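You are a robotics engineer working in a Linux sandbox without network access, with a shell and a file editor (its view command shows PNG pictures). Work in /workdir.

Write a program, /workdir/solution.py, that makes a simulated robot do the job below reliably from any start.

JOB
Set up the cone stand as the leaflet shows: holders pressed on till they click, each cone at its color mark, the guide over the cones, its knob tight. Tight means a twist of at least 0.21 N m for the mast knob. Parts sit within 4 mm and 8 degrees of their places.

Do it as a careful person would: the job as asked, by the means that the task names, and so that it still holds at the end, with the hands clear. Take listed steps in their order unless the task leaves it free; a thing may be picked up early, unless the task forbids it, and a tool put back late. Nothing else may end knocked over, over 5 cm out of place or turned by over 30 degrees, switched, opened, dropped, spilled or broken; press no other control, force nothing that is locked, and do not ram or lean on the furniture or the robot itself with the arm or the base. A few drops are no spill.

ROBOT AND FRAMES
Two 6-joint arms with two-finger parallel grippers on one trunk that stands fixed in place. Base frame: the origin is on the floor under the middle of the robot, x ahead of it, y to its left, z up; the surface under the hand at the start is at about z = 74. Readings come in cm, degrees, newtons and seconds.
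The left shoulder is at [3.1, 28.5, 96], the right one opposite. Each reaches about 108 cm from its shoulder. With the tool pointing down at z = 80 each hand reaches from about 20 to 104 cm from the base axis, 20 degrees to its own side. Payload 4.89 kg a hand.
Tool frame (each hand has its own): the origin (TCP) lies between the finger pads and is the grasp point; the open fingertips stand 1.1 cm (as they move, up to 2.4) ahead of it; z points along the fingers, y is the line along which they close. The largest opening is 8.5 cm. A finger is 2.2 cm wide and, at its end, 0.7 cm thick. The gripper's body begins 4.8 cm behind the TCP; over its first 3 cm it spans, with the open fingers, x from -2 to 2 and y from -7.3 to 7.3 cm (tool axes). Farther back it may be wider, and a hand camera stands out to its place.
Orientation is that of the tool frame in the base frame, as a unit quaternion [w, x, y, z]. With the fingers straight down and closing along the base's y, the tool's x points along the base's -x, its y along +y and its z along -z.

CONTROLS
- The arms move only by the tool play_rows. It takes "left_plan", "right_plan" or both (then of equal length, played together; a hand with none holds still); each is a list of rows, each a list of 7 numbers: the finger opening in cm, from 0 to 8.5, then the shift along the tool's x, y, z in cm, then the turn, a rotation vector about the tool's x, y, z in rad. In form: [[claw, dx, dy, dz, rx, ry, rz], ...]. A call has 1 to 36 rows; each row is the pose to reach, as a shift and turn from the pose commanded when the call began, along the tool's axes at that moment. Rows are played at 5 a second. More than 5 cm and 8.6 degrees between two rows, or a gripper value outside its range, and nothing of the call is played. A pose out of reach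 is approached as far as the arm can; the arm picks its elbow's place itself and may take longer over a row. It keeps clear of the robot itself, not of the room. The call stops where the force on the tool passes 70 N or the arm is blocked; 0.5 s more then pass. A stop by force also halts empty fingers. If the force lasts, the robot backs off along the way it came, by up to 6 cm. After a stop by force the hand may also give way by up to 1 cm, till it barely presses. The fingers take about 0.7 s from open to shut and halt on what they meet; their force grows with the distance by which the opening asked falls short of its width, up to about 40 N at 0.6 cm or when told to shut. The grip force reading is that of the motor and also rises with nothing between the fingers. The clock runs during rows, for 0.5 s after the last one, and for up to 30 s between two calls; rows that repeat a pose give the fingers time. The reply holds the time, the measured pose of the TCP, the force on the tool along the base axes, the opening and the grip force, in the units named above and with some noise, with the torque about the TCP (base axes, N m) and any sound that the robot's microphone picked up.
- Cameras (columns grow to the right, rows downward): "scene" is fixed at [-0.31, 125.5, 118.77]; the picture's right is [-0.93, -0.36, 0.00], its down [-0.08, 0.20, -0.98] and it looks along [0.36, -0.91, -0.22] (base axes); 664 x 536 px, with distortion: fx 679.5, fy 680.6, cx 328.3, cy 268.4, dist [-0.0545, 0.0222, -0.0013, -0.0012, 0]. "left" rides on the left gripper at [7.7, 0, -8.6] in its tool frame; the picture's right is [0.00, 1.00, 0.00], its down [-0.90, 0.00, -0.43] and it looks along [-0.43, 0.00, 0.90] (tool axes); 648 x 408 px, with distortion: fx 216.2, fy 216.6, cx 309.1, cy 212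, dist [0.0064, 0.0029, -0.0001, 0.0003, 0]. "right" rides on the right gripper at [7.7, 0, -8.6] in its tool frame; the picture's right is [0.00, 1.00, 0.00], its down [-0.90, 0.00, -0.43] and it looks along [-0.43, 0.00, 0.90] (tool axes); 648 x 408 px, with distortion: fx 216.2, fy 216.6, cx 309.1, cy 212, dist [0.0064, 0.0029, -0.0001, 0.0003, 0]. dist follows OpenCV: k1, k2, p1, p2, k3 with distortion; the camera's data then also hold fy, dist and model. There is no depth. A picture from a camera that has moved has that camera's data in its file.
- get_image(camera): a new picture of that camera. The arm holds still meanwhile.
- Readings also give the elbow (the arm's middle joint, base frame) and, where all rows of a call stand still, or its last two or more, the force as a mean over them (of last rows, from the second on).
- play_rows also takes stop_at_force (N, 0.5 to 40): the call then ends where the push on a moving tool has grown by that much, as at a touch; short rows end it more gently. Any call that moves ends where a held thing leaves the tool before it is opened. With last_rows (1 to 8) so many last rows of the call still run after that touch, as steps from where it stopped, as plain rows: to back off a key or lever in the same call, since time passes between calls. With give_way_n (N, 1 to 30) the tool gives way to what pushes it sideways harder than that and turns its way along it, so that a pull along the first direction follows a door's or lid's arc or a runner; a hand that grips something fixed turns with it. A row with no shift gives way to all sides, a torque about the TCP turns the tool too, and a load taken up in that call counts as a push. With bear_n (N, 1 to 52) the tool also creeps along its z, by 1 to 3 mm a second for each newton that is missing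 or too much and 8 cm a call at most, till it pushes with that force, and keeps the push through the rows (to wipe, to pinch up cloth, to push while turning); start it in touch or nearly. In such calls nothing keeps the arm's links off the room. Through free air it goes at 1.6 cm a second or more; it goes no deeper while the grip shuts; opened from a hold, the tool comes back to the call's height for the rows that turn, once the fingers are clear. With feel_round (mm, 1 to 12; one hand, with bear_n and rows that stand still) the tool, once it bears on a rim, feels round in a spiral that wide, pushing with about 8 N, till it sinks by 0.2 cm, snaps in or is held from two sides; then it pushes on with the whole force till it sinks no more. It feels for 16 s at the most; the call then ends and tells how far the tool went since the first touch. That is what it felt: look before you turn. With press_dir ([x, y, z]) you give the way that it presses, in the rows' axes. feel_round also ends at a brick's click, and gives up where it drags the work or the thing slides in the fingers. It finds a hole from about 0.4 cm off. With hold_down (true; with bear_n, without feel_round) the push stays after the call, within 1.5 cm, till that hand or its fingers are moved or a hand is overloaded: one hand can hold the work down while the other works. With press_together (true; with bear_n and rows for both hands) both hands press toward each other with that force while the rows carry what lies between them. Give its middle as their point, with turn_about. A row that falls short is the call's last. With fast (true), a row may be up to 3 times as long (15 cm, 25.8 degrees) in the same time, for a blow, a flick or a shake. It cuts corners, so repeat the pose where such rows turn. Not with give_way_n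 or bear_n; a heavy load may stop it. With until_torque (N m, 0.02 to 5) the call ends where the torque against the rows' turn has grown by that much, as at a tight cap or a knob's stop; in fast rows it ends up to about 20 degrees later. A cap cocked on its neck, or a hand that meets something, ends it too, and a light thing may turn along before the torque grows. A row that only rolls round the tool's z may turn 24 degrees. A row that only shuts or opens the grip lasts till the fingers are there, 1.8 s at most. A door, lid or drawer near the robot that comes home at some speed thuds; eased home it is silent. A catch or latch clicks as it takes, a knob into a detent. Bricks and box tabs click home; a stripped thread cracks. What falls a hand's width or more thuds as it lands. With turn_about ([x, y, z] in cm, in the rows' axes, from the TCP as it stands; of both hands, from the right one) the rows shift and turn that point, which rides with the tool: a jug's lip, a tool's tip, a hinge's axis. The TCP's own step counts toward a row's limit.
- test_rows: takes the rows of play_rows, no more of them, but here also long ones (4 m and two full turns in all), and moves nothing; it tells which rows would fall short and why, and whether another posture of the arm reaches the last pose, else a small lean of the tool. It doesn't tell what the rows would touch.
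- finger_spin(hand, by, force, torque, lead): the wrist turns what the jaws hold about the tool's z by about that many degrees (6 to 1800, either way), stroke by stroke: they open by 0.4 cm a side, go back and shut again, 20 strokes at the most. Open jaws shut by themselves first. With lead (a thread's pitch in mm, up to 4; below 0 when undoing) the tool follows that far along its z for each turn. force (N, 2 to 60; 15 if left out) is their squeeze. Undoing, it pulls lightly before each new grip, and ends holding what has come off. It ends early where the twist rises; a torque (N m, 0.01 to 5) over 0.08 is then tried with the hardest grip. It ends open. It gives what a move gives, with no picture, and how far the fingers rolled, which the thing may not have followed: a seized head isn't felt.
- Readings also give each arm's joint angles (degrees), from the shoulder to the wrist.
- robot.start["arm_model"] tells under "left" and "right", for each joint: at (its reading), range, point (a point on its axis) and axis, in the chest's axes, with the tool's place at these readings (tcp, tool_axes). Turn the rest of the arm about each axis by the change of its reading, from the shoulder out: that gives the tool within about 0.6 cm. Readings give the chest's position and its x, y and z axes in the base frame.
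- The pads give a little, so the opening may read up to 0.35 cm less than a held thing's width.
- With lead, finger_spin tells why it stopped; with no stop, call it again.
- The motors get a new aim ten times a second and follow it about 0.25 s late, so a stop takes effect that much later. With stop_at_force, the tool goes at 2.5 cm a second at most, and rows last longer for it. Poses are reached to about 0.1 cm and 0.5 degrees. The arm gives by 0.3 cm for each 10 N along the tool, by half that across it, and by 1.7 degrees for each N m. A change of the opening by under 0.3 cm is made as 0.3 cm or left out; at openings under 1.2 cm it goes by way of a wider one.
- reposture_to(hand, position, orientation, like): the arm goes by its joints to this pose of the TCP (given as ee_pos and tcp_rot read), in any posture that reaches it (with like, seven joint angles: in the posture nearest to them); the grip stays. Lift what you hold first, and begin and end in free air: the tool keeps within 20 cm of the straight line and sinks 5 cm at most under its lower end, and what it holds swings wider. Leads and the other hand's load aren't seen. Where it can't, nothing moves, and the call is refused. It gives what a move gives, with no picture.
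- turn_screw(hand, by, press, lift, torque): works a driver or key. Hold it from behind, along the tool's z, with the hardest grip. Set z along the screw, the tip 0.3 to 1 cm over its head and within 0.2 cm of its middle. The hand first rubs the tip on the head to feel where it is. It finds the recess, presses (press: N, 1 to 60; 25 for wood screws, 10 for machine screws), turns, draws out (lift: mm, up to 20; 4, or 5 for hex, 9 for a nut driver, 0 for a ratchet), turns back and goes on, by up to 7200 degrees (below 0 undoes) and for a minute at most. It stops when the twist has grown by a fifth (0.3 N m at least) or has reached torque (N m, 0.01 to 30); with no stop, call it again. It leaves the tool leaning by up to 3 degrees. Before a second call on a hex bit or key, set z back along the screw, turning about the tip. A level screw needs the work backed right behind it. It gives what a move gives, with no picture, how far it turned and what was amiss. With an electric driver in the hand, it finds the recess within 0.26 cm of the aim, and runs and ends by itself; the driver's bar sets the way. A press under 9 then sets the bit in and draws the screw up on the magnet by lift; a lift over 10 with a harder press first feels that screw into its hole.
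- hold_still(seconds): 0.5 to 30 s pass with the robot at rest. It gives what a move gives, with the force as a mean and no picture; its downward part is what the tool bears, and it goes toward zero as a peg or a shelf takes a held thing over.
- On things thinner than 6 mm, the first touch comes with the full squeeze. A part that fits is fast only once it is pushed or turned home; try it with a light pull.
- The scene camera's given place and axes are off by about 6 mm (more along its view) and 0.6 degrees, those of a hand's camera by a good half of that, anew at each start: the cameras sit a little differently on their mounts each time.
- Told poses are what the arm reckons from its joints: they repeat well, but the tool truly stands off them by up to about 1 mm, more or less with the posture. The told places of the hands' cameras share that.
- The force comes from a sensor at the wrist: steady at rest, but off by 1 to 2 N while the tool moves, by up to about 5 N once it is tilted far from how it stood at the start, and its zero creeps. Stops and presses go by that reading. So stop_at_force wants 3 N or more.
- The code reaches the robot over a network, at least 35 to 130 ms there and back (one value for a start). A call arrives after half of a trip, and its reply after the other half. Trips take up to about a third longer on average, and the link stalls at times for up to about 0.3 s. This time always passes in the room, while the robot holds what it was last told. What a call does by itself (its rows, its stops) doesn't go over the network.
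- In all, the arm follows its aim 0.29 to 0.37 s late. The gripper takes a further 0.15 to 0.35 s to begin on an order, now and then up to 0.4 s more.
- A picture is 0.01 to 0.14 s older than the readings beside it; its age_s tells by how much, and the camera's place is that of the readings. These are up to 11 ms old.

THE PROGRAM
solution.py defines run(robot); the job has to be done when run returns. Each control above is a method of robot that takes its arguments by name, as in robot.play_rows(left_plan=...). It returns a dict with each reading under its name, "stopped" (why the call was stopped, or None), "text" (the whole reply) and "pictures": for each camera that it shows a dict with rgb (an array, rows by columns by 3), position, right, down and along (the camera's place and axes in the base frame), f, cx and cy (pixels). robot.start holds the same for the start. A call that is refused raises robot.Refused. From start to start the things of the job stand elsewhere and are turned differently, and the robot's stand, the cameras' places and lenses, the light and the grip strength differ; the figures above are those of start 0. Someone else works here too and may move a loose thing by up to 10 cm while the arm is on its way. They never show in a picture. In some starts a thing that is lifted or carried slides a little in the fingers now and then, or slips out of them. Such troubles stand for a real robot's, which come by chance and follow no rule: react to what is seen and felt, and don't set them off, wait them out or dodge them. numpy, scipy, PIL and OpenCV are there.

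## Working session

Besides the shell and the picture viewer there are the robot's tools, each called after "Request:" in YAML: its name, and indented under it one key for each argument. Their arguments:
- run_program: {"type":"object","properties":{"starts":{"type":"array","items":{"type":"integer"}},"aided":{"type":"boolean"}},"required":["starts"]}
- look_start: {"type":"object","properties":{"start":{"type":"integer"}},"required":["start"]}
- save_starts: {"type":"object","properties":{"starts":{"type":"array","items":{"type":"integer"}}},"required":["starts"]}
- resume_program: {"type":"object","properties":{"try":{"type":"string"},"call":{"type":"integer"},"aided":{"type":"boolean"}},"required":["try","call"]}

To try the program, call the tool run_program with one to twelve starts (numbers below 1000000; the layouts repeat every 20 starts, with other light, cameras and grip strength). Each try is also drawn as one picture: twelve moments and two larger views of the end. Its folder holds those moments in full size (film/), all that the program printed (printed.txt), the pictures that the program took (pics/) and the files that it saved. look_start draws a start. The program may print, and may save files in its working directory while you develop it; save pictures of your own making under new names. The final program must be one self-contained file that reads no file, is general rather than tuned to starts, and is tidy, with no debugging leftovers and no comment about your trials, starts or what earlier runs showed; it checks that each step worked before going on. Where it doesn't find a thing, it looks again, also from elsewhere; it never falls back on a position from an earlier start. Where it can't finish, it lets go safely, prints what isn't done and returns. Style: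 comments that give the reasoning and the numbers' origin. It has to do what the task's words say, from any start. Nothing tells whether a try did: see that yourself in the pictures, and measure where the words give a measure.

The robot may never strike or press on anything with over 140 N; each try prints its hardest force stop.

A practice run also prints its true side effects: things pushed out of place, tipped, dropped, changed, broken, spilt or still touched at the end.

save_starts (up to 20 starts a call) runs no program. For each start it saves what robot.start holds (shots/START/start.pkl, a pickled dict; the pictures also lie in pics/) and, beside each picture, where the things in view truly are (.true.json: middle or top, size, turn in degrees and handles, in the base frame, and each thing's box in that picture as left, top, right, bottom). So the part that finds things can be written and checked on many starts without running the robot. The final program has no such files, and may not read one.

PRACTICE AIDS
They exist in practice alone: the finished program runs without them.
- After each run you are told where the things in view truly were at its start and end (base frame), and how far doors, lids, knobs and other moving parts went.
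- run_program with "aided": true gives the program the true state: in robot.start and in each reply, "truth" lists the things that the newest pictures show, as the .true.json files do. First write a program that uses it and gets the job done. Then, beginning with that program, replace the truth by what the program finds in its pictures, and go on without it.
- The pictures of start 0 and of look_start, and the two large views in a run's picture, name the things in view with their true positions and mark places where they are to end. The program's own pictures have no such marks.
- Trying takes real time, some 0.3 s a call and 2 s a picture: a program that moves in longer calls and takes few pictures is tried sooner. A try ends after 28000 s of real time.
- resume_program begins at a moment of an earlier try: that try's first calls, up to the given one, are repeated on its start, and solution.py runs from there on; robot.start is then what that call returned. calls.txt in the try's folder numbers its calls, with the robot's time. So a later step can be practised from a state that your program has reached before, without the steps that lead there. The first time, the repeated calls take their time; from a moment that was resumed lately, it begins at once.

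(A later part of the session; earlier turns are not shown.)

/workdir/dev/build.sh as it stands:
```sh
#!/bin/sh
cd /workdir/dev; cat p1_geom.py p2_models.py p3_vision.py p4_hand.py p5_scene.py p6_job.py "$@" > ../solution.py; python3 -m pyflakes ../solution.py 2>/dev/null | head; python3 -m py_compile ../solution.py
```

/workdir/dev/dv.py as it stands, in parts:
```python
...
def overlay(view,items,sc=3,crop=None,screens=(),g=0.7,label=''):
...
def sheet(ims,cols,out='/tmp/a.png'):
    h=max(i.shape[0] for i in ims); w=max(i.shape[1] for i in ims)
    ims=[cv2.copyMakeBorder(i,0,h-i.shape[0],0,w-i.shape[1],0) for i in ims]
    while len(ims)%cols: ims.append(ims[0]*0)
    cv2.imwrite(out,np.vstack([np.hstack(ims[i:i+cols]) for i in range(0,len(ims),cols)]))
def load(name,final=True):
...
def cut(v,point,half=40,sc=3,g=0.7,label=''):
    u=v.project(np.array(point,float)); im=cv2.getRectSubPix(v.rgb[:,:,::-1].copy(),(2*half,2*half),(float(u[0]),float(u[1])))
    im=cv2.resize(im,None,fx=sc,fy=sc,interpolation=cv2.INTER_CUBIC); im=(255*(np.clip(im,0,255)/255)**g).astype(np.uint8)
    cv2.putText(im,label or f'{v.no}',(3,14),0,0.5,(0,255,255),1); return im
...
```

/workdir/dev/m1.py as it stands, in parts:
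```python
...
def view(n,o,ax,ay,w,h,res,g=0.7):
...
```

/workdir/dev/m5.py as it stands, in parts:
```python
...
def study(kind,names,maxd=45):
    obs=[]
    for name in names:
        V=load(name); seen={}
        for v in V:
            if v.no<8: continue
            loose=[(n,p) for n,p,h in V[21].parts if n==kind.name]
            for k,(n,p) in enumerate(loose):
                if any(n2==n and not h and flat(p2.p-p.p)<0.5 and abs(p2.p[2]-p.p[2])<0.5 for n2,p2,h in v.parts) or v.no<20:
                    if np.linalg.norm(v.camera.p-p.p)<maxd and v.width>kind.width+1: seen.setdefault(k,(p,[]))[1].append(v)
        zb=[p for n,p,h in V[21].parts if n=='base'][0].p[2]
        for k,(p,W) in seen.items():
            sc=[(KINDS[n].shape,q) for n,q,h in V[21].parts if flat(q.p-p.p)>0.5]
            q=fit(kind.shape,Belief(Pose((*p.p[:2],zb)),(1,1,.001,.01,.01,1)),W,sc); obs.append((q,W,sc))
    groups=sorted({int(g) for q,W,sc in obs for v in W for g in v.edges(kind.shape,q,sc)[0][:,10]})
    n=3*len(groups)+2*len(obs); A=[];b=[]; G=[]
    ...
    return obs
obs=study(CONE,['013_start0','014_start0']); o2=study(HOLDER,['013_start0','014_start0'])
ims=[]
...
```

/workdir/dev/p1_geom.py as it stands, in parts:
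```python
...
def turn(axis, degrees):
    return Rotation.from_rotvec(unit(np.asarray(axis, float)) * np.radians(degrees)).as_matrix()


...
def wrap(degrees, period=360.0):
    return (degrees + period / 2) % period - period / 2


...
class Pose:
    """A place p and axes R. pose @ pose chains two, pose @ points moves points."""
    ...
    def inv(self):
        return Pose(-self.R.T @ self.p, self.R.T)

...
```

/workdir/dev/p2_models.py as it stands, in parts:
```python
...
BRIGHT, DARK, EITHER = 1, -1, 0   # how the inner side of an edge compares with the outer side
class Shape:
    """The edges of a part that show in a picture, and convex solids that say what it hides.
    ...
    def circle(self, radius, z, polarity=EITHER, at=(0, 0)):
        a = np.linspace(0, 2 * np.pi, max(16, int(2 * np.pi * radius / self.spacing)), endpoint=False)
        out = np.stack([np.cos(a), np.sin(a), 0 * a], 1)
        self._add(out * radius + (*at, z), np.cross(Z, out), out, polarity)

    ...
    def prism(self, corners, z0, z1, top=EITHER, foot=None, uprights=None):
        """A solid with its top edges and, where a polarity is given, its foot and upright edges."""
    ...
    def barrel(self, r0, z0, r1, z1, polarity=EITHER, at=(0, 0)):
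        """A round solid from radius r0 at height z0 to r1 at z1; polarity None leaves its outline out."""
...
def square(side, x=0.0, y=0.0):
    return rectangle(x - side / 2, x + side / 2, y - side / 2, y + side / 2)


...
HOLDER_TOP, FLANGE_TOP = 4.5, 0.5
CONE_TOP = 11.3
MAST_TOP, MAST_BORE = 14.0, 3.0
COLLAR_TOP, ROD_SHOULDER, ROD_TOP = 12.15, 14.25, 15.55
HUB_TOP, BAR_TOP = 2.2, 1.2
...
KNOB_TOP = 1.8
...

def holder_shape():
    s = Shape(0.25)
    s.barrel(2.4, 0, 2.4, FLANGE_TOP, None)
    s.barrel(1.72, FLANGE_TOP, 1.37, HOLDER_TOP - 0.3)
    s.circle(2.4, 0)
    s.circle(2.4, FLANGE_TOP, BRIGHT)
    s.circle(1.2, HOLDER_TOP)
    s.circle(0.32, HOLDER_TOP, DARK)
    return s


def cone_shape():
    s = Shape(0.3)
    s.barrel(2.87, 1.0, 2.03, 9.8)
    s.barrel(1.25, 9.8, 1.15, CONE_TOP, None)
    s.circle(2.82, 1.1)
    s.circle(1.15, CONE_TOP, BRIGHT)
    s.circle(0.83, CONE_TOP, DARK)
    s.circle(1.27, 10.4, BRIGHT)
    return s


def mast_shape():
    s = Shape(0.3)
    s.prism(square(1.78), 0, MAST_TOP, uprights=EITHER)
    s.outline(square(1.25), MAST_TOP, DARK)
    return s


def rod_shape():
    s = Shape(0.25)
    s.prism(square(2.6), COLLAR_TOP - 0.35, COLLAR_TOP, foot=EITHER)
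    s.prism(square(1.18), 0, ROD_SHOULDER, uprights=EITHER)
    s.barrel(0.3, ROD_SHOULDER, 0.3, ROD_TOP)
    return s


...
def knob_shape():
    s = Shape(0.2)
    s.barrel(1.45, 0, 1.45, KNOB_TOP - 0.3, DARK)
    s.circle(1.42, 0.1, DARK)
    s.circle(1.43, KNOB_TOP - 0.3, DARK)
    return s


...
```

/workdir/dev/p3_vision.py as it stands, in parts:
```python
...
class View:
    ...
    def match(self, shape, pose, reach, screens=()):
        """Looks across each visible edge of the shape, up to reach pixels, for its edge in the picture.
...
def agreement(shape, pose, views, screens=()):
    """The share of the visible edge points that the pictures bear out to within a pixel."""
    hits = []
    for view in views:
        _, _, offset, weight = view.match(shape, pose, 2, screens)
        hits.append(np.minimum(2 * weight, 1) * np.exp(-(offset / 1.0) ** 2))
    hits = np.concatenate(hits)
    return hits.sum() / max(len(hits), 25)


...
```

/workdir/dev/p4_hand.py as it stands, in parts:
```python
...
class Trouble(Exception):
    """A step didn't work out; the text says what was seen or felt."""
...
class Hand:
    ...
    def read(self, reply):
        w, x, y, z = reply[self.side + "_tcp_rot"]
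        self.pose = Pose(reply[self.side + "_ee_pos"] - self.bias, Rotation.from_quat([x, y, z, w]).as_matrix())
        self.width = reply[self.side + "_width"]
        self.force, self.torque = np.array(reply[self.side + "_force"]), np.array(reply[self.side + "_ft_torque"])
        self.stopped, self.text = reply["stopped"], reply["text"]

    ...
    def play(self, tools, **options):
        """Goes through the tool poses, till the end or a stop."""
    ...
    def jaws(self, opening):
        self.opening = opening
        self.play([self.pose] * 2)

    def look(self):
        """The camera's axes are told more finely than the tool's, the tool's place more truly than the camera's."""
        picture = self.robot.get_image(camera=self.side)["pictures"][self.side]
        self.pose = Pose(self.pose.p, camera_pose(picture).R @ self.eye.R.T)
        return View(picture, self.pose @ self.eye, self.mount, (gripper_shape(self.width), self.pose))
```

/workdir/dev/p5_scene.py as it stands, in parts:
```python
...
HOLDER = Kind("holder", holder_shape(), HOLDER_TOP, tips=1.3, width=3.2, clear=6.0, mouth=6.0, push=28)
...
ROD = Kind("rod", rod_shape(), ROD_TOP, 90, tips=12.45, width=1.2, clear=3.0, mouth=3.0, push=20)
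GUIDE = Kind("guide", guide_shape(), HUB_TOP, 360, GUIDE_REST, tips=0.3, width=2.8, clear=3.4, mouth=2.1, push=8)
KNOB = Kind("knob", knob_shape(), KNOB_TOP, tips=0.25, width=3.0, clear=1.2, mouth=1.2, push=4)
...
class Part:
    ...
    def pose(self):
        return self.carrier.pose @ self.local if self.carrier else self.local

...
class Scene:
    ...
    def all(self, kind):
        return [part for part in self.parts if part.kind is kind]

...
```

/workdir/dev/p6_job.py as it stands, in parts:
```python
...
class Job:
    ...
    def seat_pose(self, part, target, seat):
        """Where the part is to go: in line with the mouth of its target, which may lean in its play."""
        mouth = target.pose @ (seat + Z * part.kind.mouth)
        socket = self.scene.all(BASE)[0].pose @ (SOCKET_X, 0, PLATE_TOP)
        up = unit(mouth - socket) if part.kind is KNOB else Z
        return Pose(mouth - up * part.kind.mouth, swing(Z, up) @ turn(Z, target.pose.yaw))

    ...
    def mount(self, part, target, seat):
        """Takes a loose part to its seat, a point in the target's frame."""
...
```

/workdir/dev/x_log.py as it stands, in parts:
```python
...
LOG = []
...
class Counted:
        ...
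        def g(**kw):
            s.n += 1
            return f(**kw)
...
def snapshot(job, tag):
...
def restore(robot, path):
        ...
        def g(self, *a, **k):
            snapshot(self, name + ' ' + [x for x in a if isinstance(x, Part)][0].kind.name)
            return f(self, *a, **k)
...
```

View /tmp/a.png

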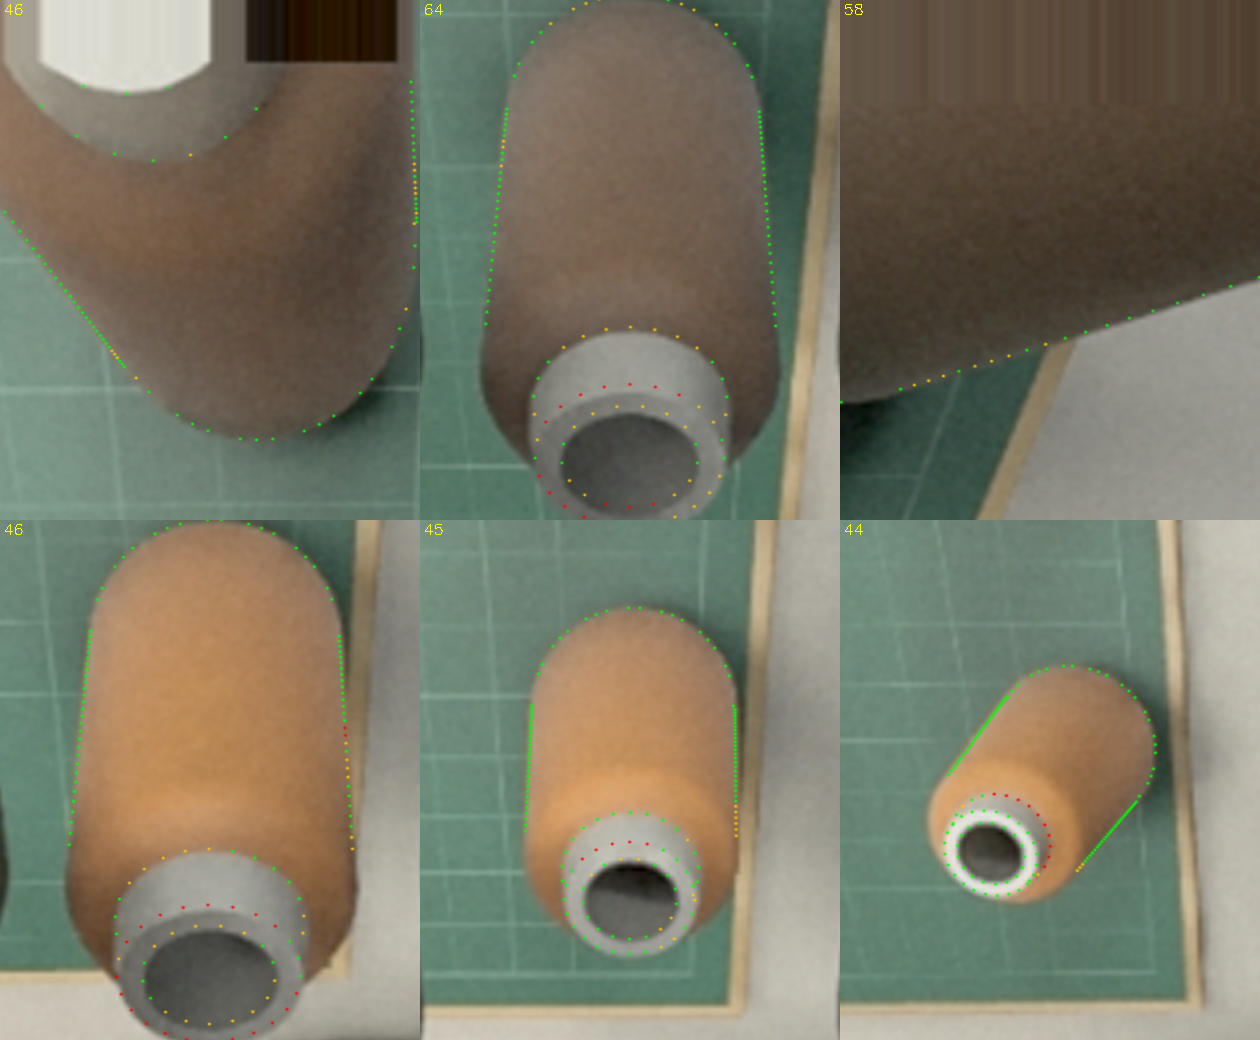

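```bash
cd /workdir/dev && python3 - <<'EOF'
s=open('p2_models.py').read()
s=s.replace('CONE_TOP = 11.3','CONE_TOP = 11.4')
s=s.replace('''    s.barrel(2.87, 1.0, 2.03, 9.8)
    s.barrel(1.25, 9.8, 1.15, CONE_TOP, None)
    s.circle(2.82, 1.1)
    s.circle(1.15, CONE_TOP, BRIGHT)
    s.circle(0.83, CONE_TOP, DARK)
    s.circle(1.27, 10.4, BRIGHT)
''','''    s.barrel(2.9, 1.1, 2.05, 9.8)
    s.barrel(1.25, 9.8, 1.15, CONE_TOP, None)
    s.circle(2.82, 1.25)
    s.circle(1.16, CONE_TOP)
    s.circle(0.81, CONE_TOP, DARK)
    s.circle(1.28, 10.5)
''')
s=s.replace('''    s.barrel(1.72, FLANGE_TOP, 1.37, HOLDER_TOP - 0.3)
    s.circle(2.4, 0)
    s.circle(2.4, FLANGE_TOP, BRIGHT)
    s.circle(1.2, HOLDER_TOP)
    s.circle(0.32, HOLDER_TOP, DARK)
''','''    s.barrel(1.72, FLANGE_TOP, 1.38, HOLDER_TOP - 0.3)
    s.circle(2.42, FLANGE_TOP, BRIGHT)
    s.circle(1.15, HOLDER_TOP)
    s.circle(0.3, HOLDER_TOP, DARK)
''')
open('p2_models.py','w').write(s)
EOF
python3 m5.py; ./build.sh x_log.py
```

```text
cone -1 dr -0.000 dz 0.000 dslope 0.0003 n 5620 w 0.92 res 0.22
cone 0 dr -0.004 dz 0.002 dslope 0.0000 n 984 w 0.87 res 0.27
cone 1 dr -0.002 dz 0.008 dslope 0.0000 n 2015 w 0.97 res 0.24
cone 2 dr 0.006 dz 0.008 dslope 0.0000 n 1345 w 1.00 res 0.22
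cone 3 dr 0.004 dz 0.003 dslope 0.0000 n 1489 w 0.95 res 0.27
[[ 0.001  0.001 -0.    -0.001  0.001 -0.    -0.001 -0.005]
 [ 0.001  0.001 -0.001  0.001  0.     0.001 -0.     0.003]] [19, 7, 16, 20, 12, 7, 16, 16]
holder -1 dr 0.002 dz 0.000 dslope 0.0017 n 2328 w 0.84 res 0.35
holder 0 dr 0.001 dz -0.011 dslope 0.0000 n 4145 w 0.98 res 0.20
holder 1 dr -0.015 dz 0.003 dslope 0.0000 n 2267 w 0.82 res 0.46
holder 2 dr 0.004 dz 0.000 dslope 0.0000 n 1312 w 1.00 res 0.26
[[ 0.003  0.003  0.004  0.001  0.003  0.002  0.005  0.002]
 [-0.001 -0.    -0.002 -0.002 -0.002 -0.003 -0.002 -0.003]] [12, 13, 13, 17, 12, 13, 13, 17]
```

Request:
run_program:
  starts: [0]
  aided: true

```text
start 0: the program ran to its end; ended at 526 s after 334 calls; force stops 0; side effects: none; picture: runs/015_start0/film.png
truly, at the start (base frame, cm): cone stand base middle [62.6, 6.7, 78.7], turned -90.0 degrees; thread cone middle [59.7, 44.8, 80.6], turned 145.0 degrees; thread cone middle [50.7, 28.5, 80.6], turned 177.0 degrees; thread cone middle [60.8, 30.3, 80.6], turned 144.0 degrees; thread cone middle [47.8, 43.5, 80.6], turned 114.0 degrees; lower mast middle [66.7, -15.3, 81.9], turned -90.0 degrees; mast rod middle [66.8, -23.3, 82.7], turned -90.0 degrees; thread guide middle [47.0, 6.6, 77.0], turned -90.0 degrees; cone holder middle [46.5, -26.8, 77.1], turned 90.0 degrees; cone holder middle [42.8, -34.9, 77.1], turned 17.0 degrees; cone holder middle [56.5, -16.0, 77.1], turned 45.0 degrees; cone holder middle [59.7, -30.9, 77.1], turned 136.0 degrees; mast knob middle [48.7, -11.9, 75.8], turned 90.0 degrees; cone stand board middle [56.0, 6.6, 75.6], turned -90.0 degrees; cone stand leaflet middle [86.6, 5.5, 87.3], turned -85.0 degrees
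truly, at the end (base frame, cm): cone stand base middle [62.6, 6.7, 78.7], turned -90.0 degrees; thread cone middle [60.6, 17.9, 82.7], turned 145.0 degrees; thread cone middle [60.7, 10.4, 82.7], turned 147.0 degrees; thread cone middle [60.8, 3.0, 82.7], turned 114.0 degrees; thread cone middle [60.9, -4.5, 82.7], turned 99.0 degrees; lower mast middle [67.0, 6.8, 83.5], turned -90.0 degrees; mast rod middle [66.6, 6.8, 95.3], turned -89.0 degrees; thread guide middle [63.5, 6.7, 100.6], turned -89.0 degrees; cone holder middle [60.8, 10.4, 78.8], turned 90.0 degrees; cone holder middle [60.9, -4.5, 78.7], turned 17.0 degrees; cone holder middle [60.7, 17.9, 78.7], turned 45.0 degrees; cone holder middle [60.8, 3.0, 78.7], turned 136.0 degrees; mast knob middle [48.7, -11.9, 75.8], turned 90.0 degrees; cone stand board middle [56.0, 6.7, 75.6], turned -90.0 degrees; cone stand leaflet middle [86.6, 5.5, 87.3], turned -85.0 degrees
.864 -23.166  74.902] 2.3 0.1 74
   plan rod right 0.4 heading 2 lean 0
   track rod 0.76 [ 66.774 -23.269  74.905] 1.3 0.2 74
   track rod 0.82 [ 66.764 -23.237  74.902] 0.7 0.2 76
   grip 0.77 pad [-0.017  0.003  0.044] foot [-0.278 -0.044  0.056] rot [ 0.197 -1.101  0.001] | ref-table [-0.289  0.019  0.409] 80
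   measure base 0.69 moved [ 0.017 -0.029 -0.009] top [60.808  6.667 82.453] yaw 0.5 tilt 0.0 80
   measure mast 0.75 moved [-0.067 -0.094  0.008] top [67.112  6.743 90.464] yaw -1.5 tilt 0.4 80
   peck 0 sunk -0.03 off [-0.029  0.012] [ 0.3 -0.1  1.2] stop
   peck 1 sunk -0.03 off [0.161 0.032] [ 0.  -0.2  0.7] stop
   peck 2 sunk 0.98 off [0.041 0.092] [ 0.3  0.  -0.4] None
   press 20 left [0.121 0.163 0.008] [-0.5 -0.6 20.2] False
   measure base 0.72 moved [ 0.034  0.023 -0.007] top [60.843  6.69  82.446] yaw 0.7 tilt 0.0 81
   measure mast 0.8 moved [-0.036 -0.017 -0.   ] top [67.09   6.729 90.457] yaw -1.3 tilt 0.3 81
   measure rod 0.67 moved [-0.003  0.043  0.   ] top [ 67.21    6.744 103.007] yaw -1.6 tilt 0.4 81
SNAP mount guide call 298
MOUNT guide [49.911  6.601 75.926]
   track guide 0.93 [49.936  6.601 75.933] 0.5 0.0 82
   plan guide left 0.33 heading 1 lean 0
   track guide 0.87 [49.939  6.612 75.925] 0.5 0.0 82
   track guide 0.7 [49.942  6.629 75.931] 0.5 0.0 84
   grip 0.61 pad [-0.007  0.007  0.052] foot [-0.002  0.003  0.051] rot [0.174 0.198 0.061] | ref-table [0.    0.018 0.019] 88
   measure base 0.64 moved [0.005 0.01  0.002] top [60.847  6.699 82.449] yaw 0.8 tilt 0.0 88
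   measure mast 0.74 moved [-0.016  0.023 -0.005] top [67.17   6.767 90.455] yaw -0.1 tilt 0.3 88
   measure rod 0.84 moved [-0.017 -0.049  0.007] top [ 67.209   6.743 103.012] yaw -1.4 tilt 0.3 88
   peck 0 sunk 1.05 off [ 0.08 -0.01] [-0.3 -0.5  0. ] None
   press 8 left [ 0.063 -0.032  0.099] [-0.9 -0.1  8. ] False
   measure base 0.71 moved [-0.009 -0.002 -0.002] top [60.839  6.697 82.447] yaw 0.7 tilt 0.0 89
   measure mast 0.0 moved [0. 0. 0.] top [67.162  6.758 90.453] yaw -0.1 tilt 0.3 89
   measure rod 0.21 moved [ 0.003 -0.005 -0.   ] top [ 67.259   6.703 103.01 ] yaw -1.5 tilt 0.5 89
   measure guide 0.17 moved [-0.034 -0.032 -0.002] top [ 67.225   6.64  101.808] yaw -1.4 tilt 1.2 89
SNAP mount knob call 325
MOUNT knob [ 48.62  -11.901  74.908]
   track knob 0.51 [ 48.376 -12.171  74.907] 0.4 0.0 90
   plan knob right 0.9 heading 0 lean 0
   track knob 0.61 [ 48.678 -11.886  74.909] 0.4 0.0 90
TROUBLE the knob was gone when the hand got there
```

```bash
cd /workdir/dev && grep -n "grip \|peck\|press " ../runs/015_start0/printed.txt | cut -c1-170; cat > t7.py <<'EOF'
exec(open('dv.py').read())
V=load('015_start0')
ims=[]
for i in (17,18,19,90,91,92):
    v=V[i]; g=Pose((48.7,-11.9,74.9)); ims.append(cut(v,g.p+Z,45,4,0.55)); print(i,v.tag,agreement(KNOB.shape,g,[v]))
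for i in (90,91,92):
    ims.append(overlay(V[i],[(KNOB.shape,g)],4,(360,360),g=0.55))
sheet(ims,3)
EOF
python3 t7.py
```

```text
9:   grip 0.62 pad [ 0.286 -0.062 -0.201] foot [ 0.37  -0.082 -0.206] rot [ 0.479  2.011 -0.032] | ref-table [-0.094  0.023  0.11 ] 24
11:   peck 0 sunk 1.02 off [0.017 0.016] [-0.1 -0.1 -0.2] None
12:   press 28 left [-0.028  0.007  0.023] [-6.2 -5.5 28.3] True
20:   grip 0.62 pad [ 0.219 -0.04  -0.125] foot [ 0.303 -0.077 -0.13 ] rot [ 0.878  2.018 -0.066] | ref-table [-0.075  0.02   0.099] 30
22:   peck 0 sunk 0.95 off [ 0.018 -0.004] [-0.2 -0.5 -0.3] None
23:   press 28 left [ 0.041 -0.003  0.007] [-8.  -5.8 28.4] True
31:   grip 0.62 pad [ 0.265 -0.053 -0.179] foot [ 0.347 -0.078 -0.183] rot [ 0.6   1.97 -0.04] | ref-table [-0.08   0.022  0.109] 36
33:   peck 0 sunk 1.0 off [-0.007 -0.002] [ 0.4 -0.4 -0.2] None
34:   press 28 left [-0.032  0.057  0.016] [-7.8 -2.3 28.8] True
42:   grip 0.63 pad [ 0.255 -0.035 -0.185] foot [ 0.334 -0.074 -0.189] rot [ 0.934  1.893 -0.06 ] | ref-table [-0.081  0.006  0.115] 42
44:   peck 0 sunk 1.0 off [-0.038 -0.07 ] [ 0.  -0.3  0. ] None
45:   press 28 left [-0.04   0.021  0.008] [-6.7 -3.6 27.3] True
53:   grip 0.86 pad [ 0.007  0.004 -0.005] foot [ 0.002  0.024 -0.005] rot [-0.126 -0.031  0.   ] | ref-table [-0.001  0.016 -0.008] 48
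55:   peck 0 sunk 1.01 off [ 0.013 -0.06 ] [-0.1 -0.1  0.2] None
56:   press 8 left [ 0.03  -0.024  0.009] [-1.5  0.2  7.2] False
65:   grip 0.84 pad [-0.024 -0.004  0.032] foot [-0.018 -0.007  0.032] rot [0.017 0.04  0.   ] | ref-table [ 0.022  0.021 -0.02 ] 54
67:   peck 0 sunk 1.01 off [ 0.057 -0.069] [ 0.1 -0.3 -0.4] None
68:   press 8 left [ 0.069 -0.062  0.052] [-2.1  0.8  7.4] False
77:   grip 0.8 pad [-0.005 -0.001  0.013] foot [ 0.009 -0.003  0.013] rot [ 0.011  0.093 -0.   ] | ref-table [-0.015  0.01   0.014] 60
79:   peck 0 sunk 0.94 off [ 0.032 -0.035] [ 0.  -0.1 -0.5] None
80:   press 8 left [-0.036  0.072  0.04 ] [-1.5  0.8  7. ] False
89:   grip 0.83 pad [-0.024  0.002  0.028] foot [-0.021 -0.022  0.028] rot [0.159 0.017 0.   ] | ref-table [ 0.015  0.017 -0.021] 66
91:   peck 0 sunk 0.96 off [-0.009  0.007] [-0.3 -0.6 -0.4] None
92:   press 8 left [-0.006  0.026  0.053] [-1.8  0.5  6.6] False
101:   grip 0.81 pad [0.    0.017 0.002] foot [-0.029  0.005  0.003] rot [ 0.047 -0.141 -0.578] | ref-table [-0.128  0.018  0.186] 72
103:   peck 0 sunk 0.94 off [-0.019  0.016] [ 0.4 -0.1 -0.8] None
104:   press 20 left [0.004 0.049 0.029] [-2.  -1.5 19. ] False
113:   grip 0.77 pad [-0.017  0.003  0.044] foot [-0.278 -0.044  0.056] rot [ 0.197 -1.101  0.001] | ref-table [-0.289  0.019  0.409] 80
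116:   peck 0 sunk -0.03 off [-0.029  0.012] [ 0.3 -0.1  1.2] stop
117:   peck 1 sunk -0.03 off [0.161 0.032] [ 0.  -0.2  0.7] stop
118:   peck 2 sunk 0.98 off [0.041 0.092] [ 0.3  0.  -0.4] None
119:   press 20 left [0.121 0.163 0.008] [-0.5 -0.6 20.2] False
129:   grip 0.61 pad [-0.007  0.007  0.052] foot [-0.002  0.003  0.051] rot [0.174 0.198 0.061] | ref-table [0.    0.018 0.019] 88
133:   peck 0 sunk 1.05 off [ 0.08 -0.01] [-0.3 -0.5  0. ] None
134:   press 8 left [ 0.063 -0.032  0.099] [-0.9 -0.1  8. ] False
17 look_from<look_over 0.731999094374042
18 look_from<look_over 0.6121933516948642
19 look_from<look_over 0.6361456084205496
90 look_from<locate 0.6830215760430686
91 pick<mount 0.5136962798756052
92 pick<mount 0.3270921795982998
```

View /tmp/a.png

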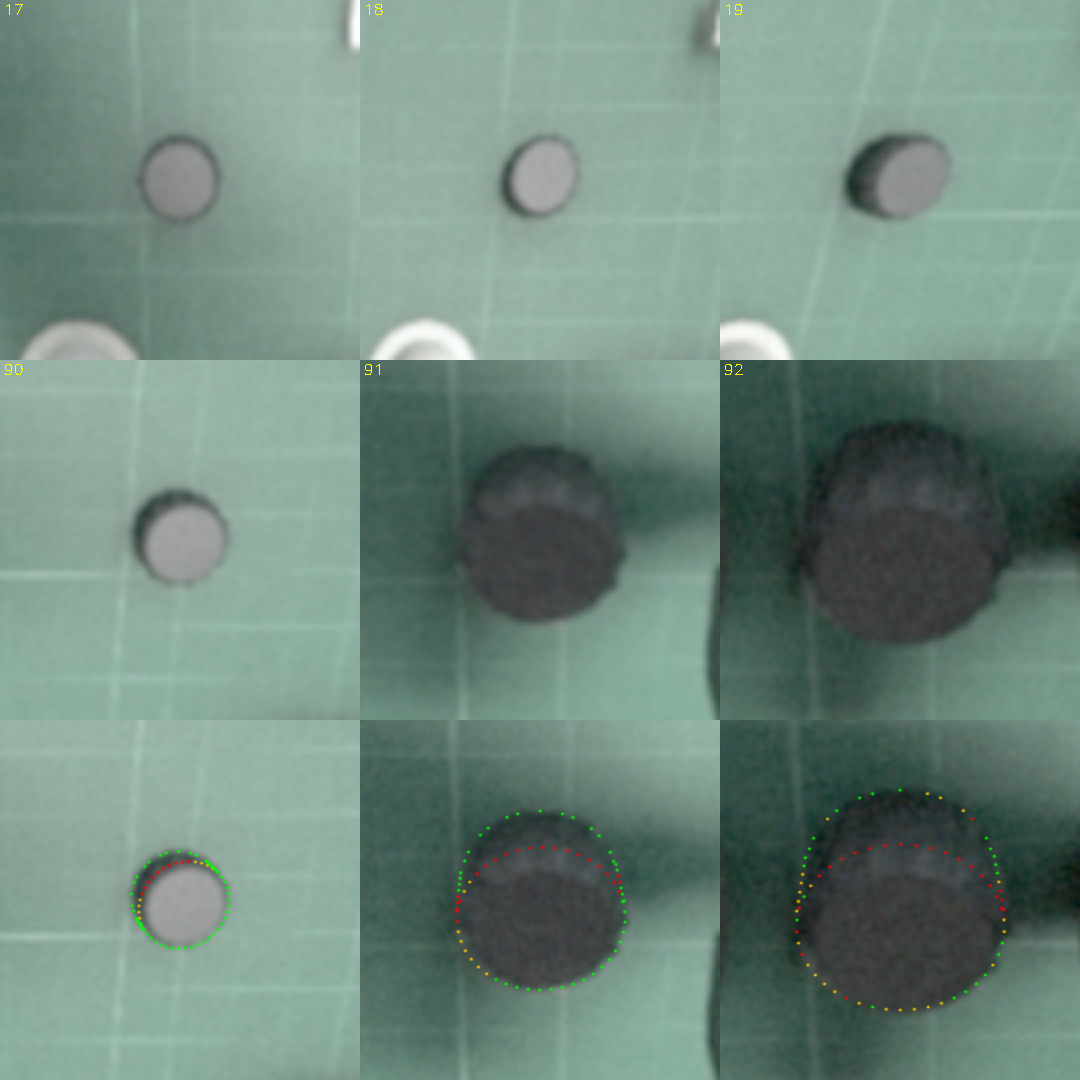

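```bash
cd /workdir/dev && python3 - <<'EOF'
s=open('p2_models.py').read()
s=s.replace('''    s.barrel(1.45, 0, 1.45, KNOB_TOP - 0.3, DARK)
    s.circle(1.42, 0.1, DARK)
    s.circle(1.43, KNOB_TOP - 0.3, DARK)
''','''    s.barrel(1.45, 0, 1.45, KNOB_TOP - 0.3, DARK)
    s.circle(1.42, 0.1, DARK)
    s.circle(1.27, KNOB_TOP)
''')
open('p2_models.py','w').write(s)
s=open('m5.py').read()
open('m5lib.py','w').write(s[:s.index('obs=study')].replace("if n==kind.name]\n            for","if n==kind.name]\n            for"))
EOF
cat > t7.py <<'EOF'
exec(open('m5lib.py').read())
study(KNOB,['015_start0'])
V=load('015_start0')
ims=[]
g=Pose((48.7,-11.9,74.9))
for i in (17,18,19,90,91,92):
    v=V[i]; print(i,v.tag,agreement(KNOB.shape,g,[v]))
for i in (90,91,92):
    ims.append(overlay(V[i],[(KNOB.shape,g)],4,(460,460),g=0.55))
for i in (22,23,24):
    v=V[i]; p=[p for n,p,h in V[24].parts if h][0]; p=V[23].tool@V[24].tool.inv()@p if i<24 else p
    ims.append(overlay(v,[(HOLDER.shape,p)],4,(460,460),g=1,label=str(i)))
for i in (78,79,80):
    v=V[i]; p=[p for n,p,h in v.parts if h][0]
    ims.append(overlay(v,[(ROD.shape,p)],2,(460,460),g=1,label=str(i)))
sheet(ims,3)
EOF
python3 t7.py
```

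```text
knob -1 dr 0.020 dz 0.000 dslope 0.0290 n 453 w 0.96 res 0.26
knob 0 dr -0.003 dz -0.030 dslope 0.0000 n 475 w 1.00 res 0.20
knob 1 dr -0.057 dz 0.014 dslope 0.0000 n 1184 w 0.98 res 0.38
[[0.018]
 [0.016]] [41]
17 look_from<look_over 0.6782647671793792
18 look_from<look_over 0.6855972468123512
19 look_from<look_over 0.8002721334399793
90 look_from<locate 0.7936810551753896
91 pick<mount 0.5155097330791011
92 pick<mount 0.42837593181673034
```

View /tmp/a.png

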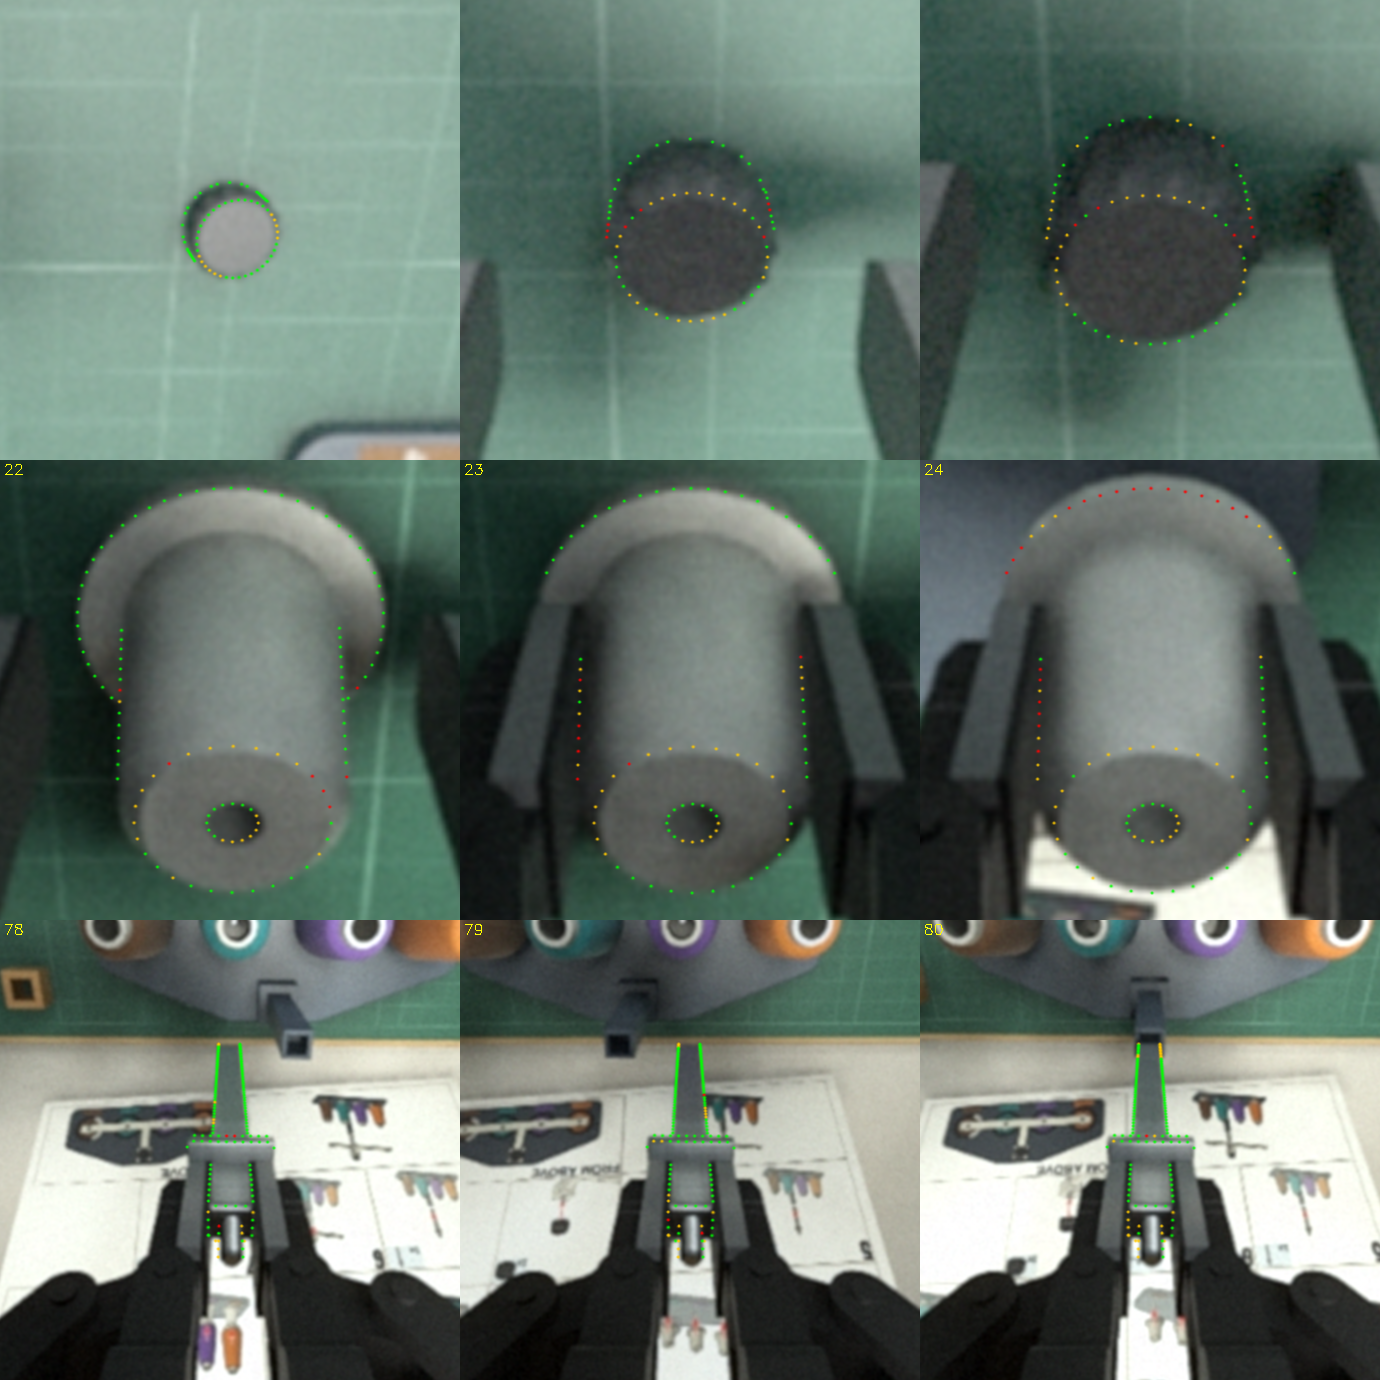

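```bash
cd /workdir/dev && python3 - <<'EOF'
s=open('p2_models.py').read()
s=s.replace('''    s.barrel(1.45, 0, 1.45, KNOB_TOP - 0.3, DARK)
    s.circle(1.42, 0.1, DARK)
    s.circle(1.27, KNOB_TOP)
''','''    s.barrel(1.47, 0, 1.48, KNOB_TOP - 0.3, DARK)
    s.circle(1.42, 0.08, DARK)
    s.circle(1.22, KNOB_TOP)
''')
s=s.replace('''def holder_shape():
    s = Shape(0.25)''','''def holder_shape(aloft=False):
    """On the board the flange's side is as dark as the mat; in the air it is as bright as its top."""
    s = Shape(0.25)''')
s=s.replace("s.circle(2.42, FLANGE_TOP, BRIGHT)","s.circle(2.42, 0.03 if aloft else FLANGE_TOP, BRIGHT)")
s=s.replace("s.prism(square(1.78), 0, MAST_TOP, uprights=EITHER)","s.prism(square(1.78), 0, MAST_TOP, foot=EITHER, uprights=EITHER)")
s=s.replace("s.prism(square(1.18), 0, ROD_SHOULDER, uprights=EITHER)","s.prism(square(1.18), 0, ROD_SHOULDER, foot=EITHER, uprights=EITHER)")
open('p2_models.py','w').write(s)
s=open('p3_vision.py').read()
s=s.replace('''        _, _, offset, weight = view.match(shape, pose, 2, screens)
        hits.append(np.minimum(2 * weight, 1) * np.exp(-(offset / 1.0) ** 2))
''','''        slack = np.hypot(0.9, 0.06 * view.focal[0] / np.linalg.norm(view.camera.p - pose.p))   # and 0.06 cm of the shape
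        _, _, offset, weight = view.match(shape, pose, 2 * slack, screens)
        hits.append(np.minimum(2 * weight, 1) * np.exp(-(offset / slack) ** 2))
''')
open('p3_vision.py','w').write(s)
EOF
cat > k1.py <<'EOF'

def tighten(self, hand, knob):
    snapshot(self, 'tighten')
    raise Trouble('knob')
Job.tighten = tighten
def run(robot):
    job = restore(Counted(robot, 325), '/workdir/runs/015_start0/snap_325.pkl')
    sc = job.scene
    try: job.mount(sc.all(KNOB)[0], sc.all(GUIDE)[0], (0, 0, HUB_TOP))
    except Trouble as t: print('TROUBLE', t)
    pickle.dump(LOG, open('log.pkl', 'wb'))
EOF
./build.sh x_log.py k1.py; ls ../runs/015_start0; sed -n 322,330p ../runs/015_start0/calls.txt | cut -c1-200
```

```text
calls.txt
film
film.png
log.pkl
pics
printed.txt
snap_120.pkl
snap_144.pkl
snap_168.pkl
snap_190.pkl
snap_215.pkl
snap_240.pkl
snap_265.pkl
snap_298.pkl
snap_325.pkl
snap_46.pkl
snap_70.pkl
snap_95.pkl
solution.py
322 507.5 s play_rows
323 509.1 s play_rows
324 510.5 s play_rows
325 510.6 s get_image
326 514.6 s play_rows
327 517.4 s play_rows
328 517.5 s get_image
329 519.7 s play_rows
330 521.7 s play_rows
```

Request:
resume_program:
  try: "015_start0"
  call: 325
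  aided: true

```text
start 0: the program ran to its end; ended at 541 s after 21 calls; force stops 0; side effects: stand knob is still touched; picture: runs/016_start0/film.png
truly, at the start (base frame, cm): cone stand base middle [62.6, 6.7, 78.7], turned -90.0 degrees; thread cone middle [59.7, 44.8, 80.6], turned 145.0 degrees; thread cone middle [50.7, 28.5, 80.6], turned 177.0 degrees; thread cone middle [60.8, 30.3, 80.6], turned 144.0 degrees; thread cone middle [47.8, 43.5, 80.6], turned 114.0 degrees; lower mast middle [66.7, -15.3, 81.9], turned -90.0 degrees; mast rod middle [66.8, -23.3, 82.7], turned -90.0 degrees; thread guide middle [47.0, 6.6, 77.0], turned -90.0 degrees; cone holder middle [46.5, -26.8, 77.1], turned 90.0 degrees; cone holder middle [42.8, -34.9, 77.1], turned 17.0 degrees; cone holder middle [56.5, -16.0, 77.1], turned 45.0 degrees; cone holder middle [59.7, -30.9, 77.1], turned 136.0 degrees; mast knob middle [48.7, -11.9, 75.8], turned 90.0 degrees; cone stand board middle [56.0, 6.6, 75.6], turned -90.0 degrees; cone stand leaflet middle [86.6, 5.5, 87.3], turned -85.0 degrees
truly, at the end (base frame, cm): cone stand base middle [62.6, 6.7, 78.7], turned -90.0 degrees; thread cone middle [60.6, 17.9, 82.7], turned 145.0 degrees; thread cone middle [60.7, 10.4, 82.7], turned 147.0 degrees; thread cone middle [60.8, 3.0, 82.7], turned 114.0 degrees; thread cone middle [60.9, -4.5, 82.7], turned 99.0 degrees; lower mast middle [67.0, 6.8, 83.5], turned -90.0 degrees; mast rod middle [66.6, 6.9, 95.3], turned -89.0 degrees; thread guide middle [63.5, 6.8, 100.6], turned -89.0 degrees; cone holder middle [60.8, 10.4, 78.8], turned 90.0 degrees; cone holder middle [60.9, -4.5, 78.7], turned 17.0 degrees; cone holder middle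 [60.7, 17.9, 78.7], turned 45.0 degrees; cone holder middle [60.8, 3.0, 78.7], turned 136.0 degrees; mast knob middle [66.3, 6.8, 103.4], turned 76.0 degrees; cone stand leaflet middle [86.6, 5.5, 87.3], turned -85.0 degrees; cone stand board middle [56.0, 6.7, 75.6], turned -90.0 degrees
SNAP mount knob call 325
MOUNT knob [ 48.62  -11.901  74.908]
   track knob 0.82 [ 48.658 -11.953  74.907] 0.4 0.0 0
   plan knob right 0.9 heading 0 lean 0
   track knob 0.65 [ 48.727 -11.82   74.902] 0.4 0.0 0
   track knob 0.69 [ 48.776 -11.862  74.896] 0.4 0.0 2
   grip 0.77 pad [-0.004 -0.001  0.016] foot [ 0.028 -0.002  0.016] rot [0.052 1.342 0.002] | ref-table [-0.078  0.014  0.115] 6
   measure base 0.6 moved [ 0.011 -0.025 -0.012] top [60.851  6.671 82.434] yaw 0.5 tilt 0.0 6
   measure mast 0.56 moved [ 0.042  0.151 -0.   ] top [66.85   6.734 90.436] yaw -0.6 tilt 1.4 6
   measure rod 0.46 moved [ 0.043 -0.05   0.001] top [ 66.551   6.559 102.989] yaw 1.4 tilt 1.5 6
   measure guide 0.83 moved [-0.183  0.218  0.003] top [ 66.333   6.777 101.789] yaw 0.5 tilt 2.3 6
   peck 0 sunk 0.51 off [0.053 0.053] [ 0.2 -0.4  1.4] stop
SNAP tighten call 346
TROUBLE knob
```

```bash
cd /workdir/dev && tail -3 ../runs/016_start0/calls.txt; ls ../runs/016_start0; cat > k2.py <<'EOF'

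def run(robot):
    job = restore(Counted(robot, 346), '/workdir/runs/016_start0/snap_346.pkl')
    sc = job.scene; knob, guide = sc.all(KNOB)[0], sc.all(GUIDE)[0]; hand = knob.carrier
    seat = job.seat_pose(knob, guide, np.array([0, 0, HUB_TOP]))
    axis = Pose(knob.pose.p, seat.R); grip = axis.inv() @ hand.pose
    print('height', (knob.pose.p - seat.p))
    def at(a, h=0): return axis @ Pose(Z * h, turn(Z, a)) @ grip
    def twist(): return (hand.torque + np.cross(hand.pose.p - axis.p, hand.force) / 100) @ axis.up
    total = 0; a = 0; h = 0
    for k in range(30):
        t0 = time.time()
        hand.play([at(b, h) for b in np.arange(a - 8, -81, -8)], until_torque=0.06)
        now = wrap((axis.inv() @ hand.pose @ grip.inv()).yaw)
        total += a - now
        print(k, 'turned', round(total), 'twist', round(twist(), 3), hand.force, hand.width, hand.stopped, hand.text[hand.text.find('sound'):][:80] if 'sound' in hand.text else '')
        if hand.stopped: print(hand.text); break
        hand.jaws(4.0); h = -0.3
        hand.play([at(b, h) for b in np.arange(-60, 81, 20)] + [at(80, h)], fast=True); a = 80
        hand.jaws(0)
        print('   regrip', round(twist(), 3), hand.force, hand.width, hand.robot.n)
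    snapshot(job, 'stop')
    for k in range(3):
        hand.read(hand.robot.hold_still(seconds=1)); print(round(twist(), 3), hand.force)
    hand.look()
    pickle.dump(LOG, open('log.pkl', 'wb'))
EOF
./build.sh x_log.py k2.py
```

```text
344 538.0 s get_image
345 539.7 s play_rows
346 541.3 s play_rows
calls.txt
film
film.png
log.pkl
pics
printed.txt
snap_325.pkl
snap_346.pkl
solution.py
```

Request:
resume_program:
  try: "016_start0"
  call: 346
  aided: true

```text
start 0: the program ran to its end; ended at 732 s after 74 calls; force stops 0; side effects: stand knob is still touched; picture: runs/017_start0/film.png
truly, at the start (base frame, cm): cone stand base middle [62.6, 6.7, 78.7], turned -90.0 degrees; thread cone middle [59.7, 44.8, 80.6], turned 145.0 degrees; thread cone middle [50.7, 28.5, 80.6], turned 177.0 degrees; thread cone middle [60.8, 30.3, 80.6], turned 144.0 degrees; thread cone middle [47.8, 43.5, 80.6], turned 114.0 degrees; lower mast middle [66.7, -15.3, 81.9], turned -90.0 degrees; mast rod middle [66.8, -23.3, 82.7], turned -90.0 degrees; thread guide middle [47.0, 6.6, 77.0], turned -90.0 degrees; cone holder middle [46.5, -26.8, 77.1], turned 90.0 degrees; cone holder middle [42.8, -34.9, 77.1], turned 17.0 degrees; cone holder middle [56.5, -16.0, 77.1], turned 45.0 degrees; cone holder middle [59.7, -30.9, 77.1], turned 136.0 degrees; mast knob middle [48.7, -11.9, 75.8], turned 90.0 degrees; cone stand board middle [56.0, 6.6, 75.6], turned -90.0 degrees; cone stand leaflet middle [86.6, 5.5, 87.3], turned -85.0 degrees
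truly, at the end (base frame, cm): cone stand base middle [62.6, 6.7, 78.7], turned -90.0 degrees; thread cone middle [60.6, 17.9, 82.7], turned 145.0 degrees; thread cone middle [60.7, 10.4, 82.7], turned 147.0 degrees; thread cone middle [60.8, 3.0, 82.7], turned 114.0 degrees; thread cone middle [60.9, -4.5, 82.7], turned 99.0 degrees; lower mast middle [67.0, 6.7, 83.5], turned -89.0 degrees; mast rod middle [66.6, 6.7, 95.3], turned -89.0 degrees; thread guide middle [63.4, 6.7, 100.7], turned -90.0 degrees; cone holder middle [60.8, 10.4, 78.7], turned 90.0 degrees; cone holder middle [60.8, -4.5, 78.7], turned 17.0 degrees; cone holder middle [60.6, 17.9, 78.7], turned 45.0 degrees; cone holder middle [60.8, 3.0, 78.7], turned 136.0 degrees; mast knob middle [66.2, 6.7, 102.8], turned 91.0 degrees; cone stand leaflet middle [86.6, 5.5, 87.3], turned -85.0 degrees; cone stand board middle [56.0, 6.7, 75.6], turned -90.0 degrees
height [0.029 0.061 0.69 ]
0 turned 80 twist 0.029 [0.4 0.2 0.1] 3.0 None 
   regrip 0.012 [ 0.2  0.2 -0.2] 2.88 350
1 turned 240 twist 0.035 [ 1.3 -0.4  2.6] 2.88 None 
   regrip 0.011 [-0.2  0.1  0. ] 2.95 355
2 turned 400 twist 0.04 [ 2.4  0.4 -0.4] 2.95 None 
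   regrip 0.002 [0.1 0.4 0.2] 2.95 360
3 turned 560 twist 0.031 [ 2.6  0.4 -0.3] 2.95 None 
   regrip 0.002 [0.2 0.2 0. ] 2.88 365
4 turned 720 twist 0.031 [ 1.1 -0.6 -0.3] 2.88 None 
   regrip 0.011 [-0.1  0.1 -0.2] 3.0 370
5 turned 880 twist 0.032 [ 1.6  0.1 -0.4] 3.0 None 
   regrip 0.0 [0.1 0.1 0.9] 2.95 375
6 turned 1040 twist 0.041 [ 1.9  0.  -0.2] 2.95 None 
   regrip 0.01 [-0.1  0.  -0.3] 2.93 380
7 turned 1200 twist 0.03 [1.2 0.7 2.2] 2.93 None 
   regrip 0.012 [-0.2  0.4 -0.3] 3.0 385
8 turned 1360 twist 0.032 [ 2.2  0.  -0.5] 3.0 None 
   regrip 0.011 [-0.1  0.1 -0.6] 2.93 390
9 turned 1521 twist 0.034 [ 1.7 -0.3 -0.4] 2.93 None 
   regrip 0.001 [ 0.   0.1 -0.5] 2.95 395
10 turned 1681 twist 0.031 [ 0.4 -0.5  2.3] 2.95 None 
   regrip 0.012 [ 0.1  0.2 -0.3] 3.0 400
11 turned 1841 twist 0.038 [ 2.5 -0.3 -0.4] 3.0 None 
   regrip 0.01 [0. 0. 0.] 2.83 405
12 turned 2001 twist 0.034 [ 1.7 -0.8 -0.7] 2.83 None 
   regrip 0.022 [ 0.1  0.  -0.3] 3.0 410
13 turned 2161 twist 0.034 [ 1.5  0.4 -0.7] 3.0 None 
   regrip 0.013 [ 0.3  0.4 -0.3] 2.95 415
14 turned 2181 twist -0.038 [0.2 0.2 0.4] 2.95 stopped in row 4 (right hand): the torque grew by the amount asked; the commanded pose is now the measured one 
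time_s: 727.0
left_ee_pos: [41.98, 45.0, 107.94]
left_tcp_rot: [-0.001, 0.001, 1.0, -0.001]
left_force: [-0.5, -0.5, 0.2]
left_ft_torque: [0.06, -0.05, -0.02]
left_width: 4.08
left_finger_force: 0.0
left_joint angles: [-26.5, -21.4, 0.0, 116.4, 94.9, 90.0, -26.7]
left_elbow: [-7.5, 34.49, 135.59]
right_ee_pos: [66.33, 6.8, 104.75]
right_tcp_rot: [0.016, -0.393, 0.919, -0.005]
right_force: [0.2, 0.2, 0.4]
right_ft_torque: [-0.04, 0.06, -0.04]
right_width: 2.95
right_finger_force: 39.5
right_joint angles: [29.3, 38.6, 0.0, 52.3, 92.7, 90.8, -17.0]
right_elbow: [28.81, -28.41, 129.2]
right joints allow a turn about the tool's z of: [190.0, -150.0]
chest position: [0.01, -0.01, 96.02]
chest axes: [[1.0, 0.0, 0.0], [0.0, 1.0, 0.0], [0.0, 0.0, 1.0]]
stopped in row 4 (right hand): the torque grew by the amount asked; the commanded pose is now the measured one
SNAP stop call 416
-0.029 [ 0.1  0.2 -0.2]
-0.029 [ 0.   0.4 -0.2]
-0.03 [ 0.4  0.3 -0.3]
```

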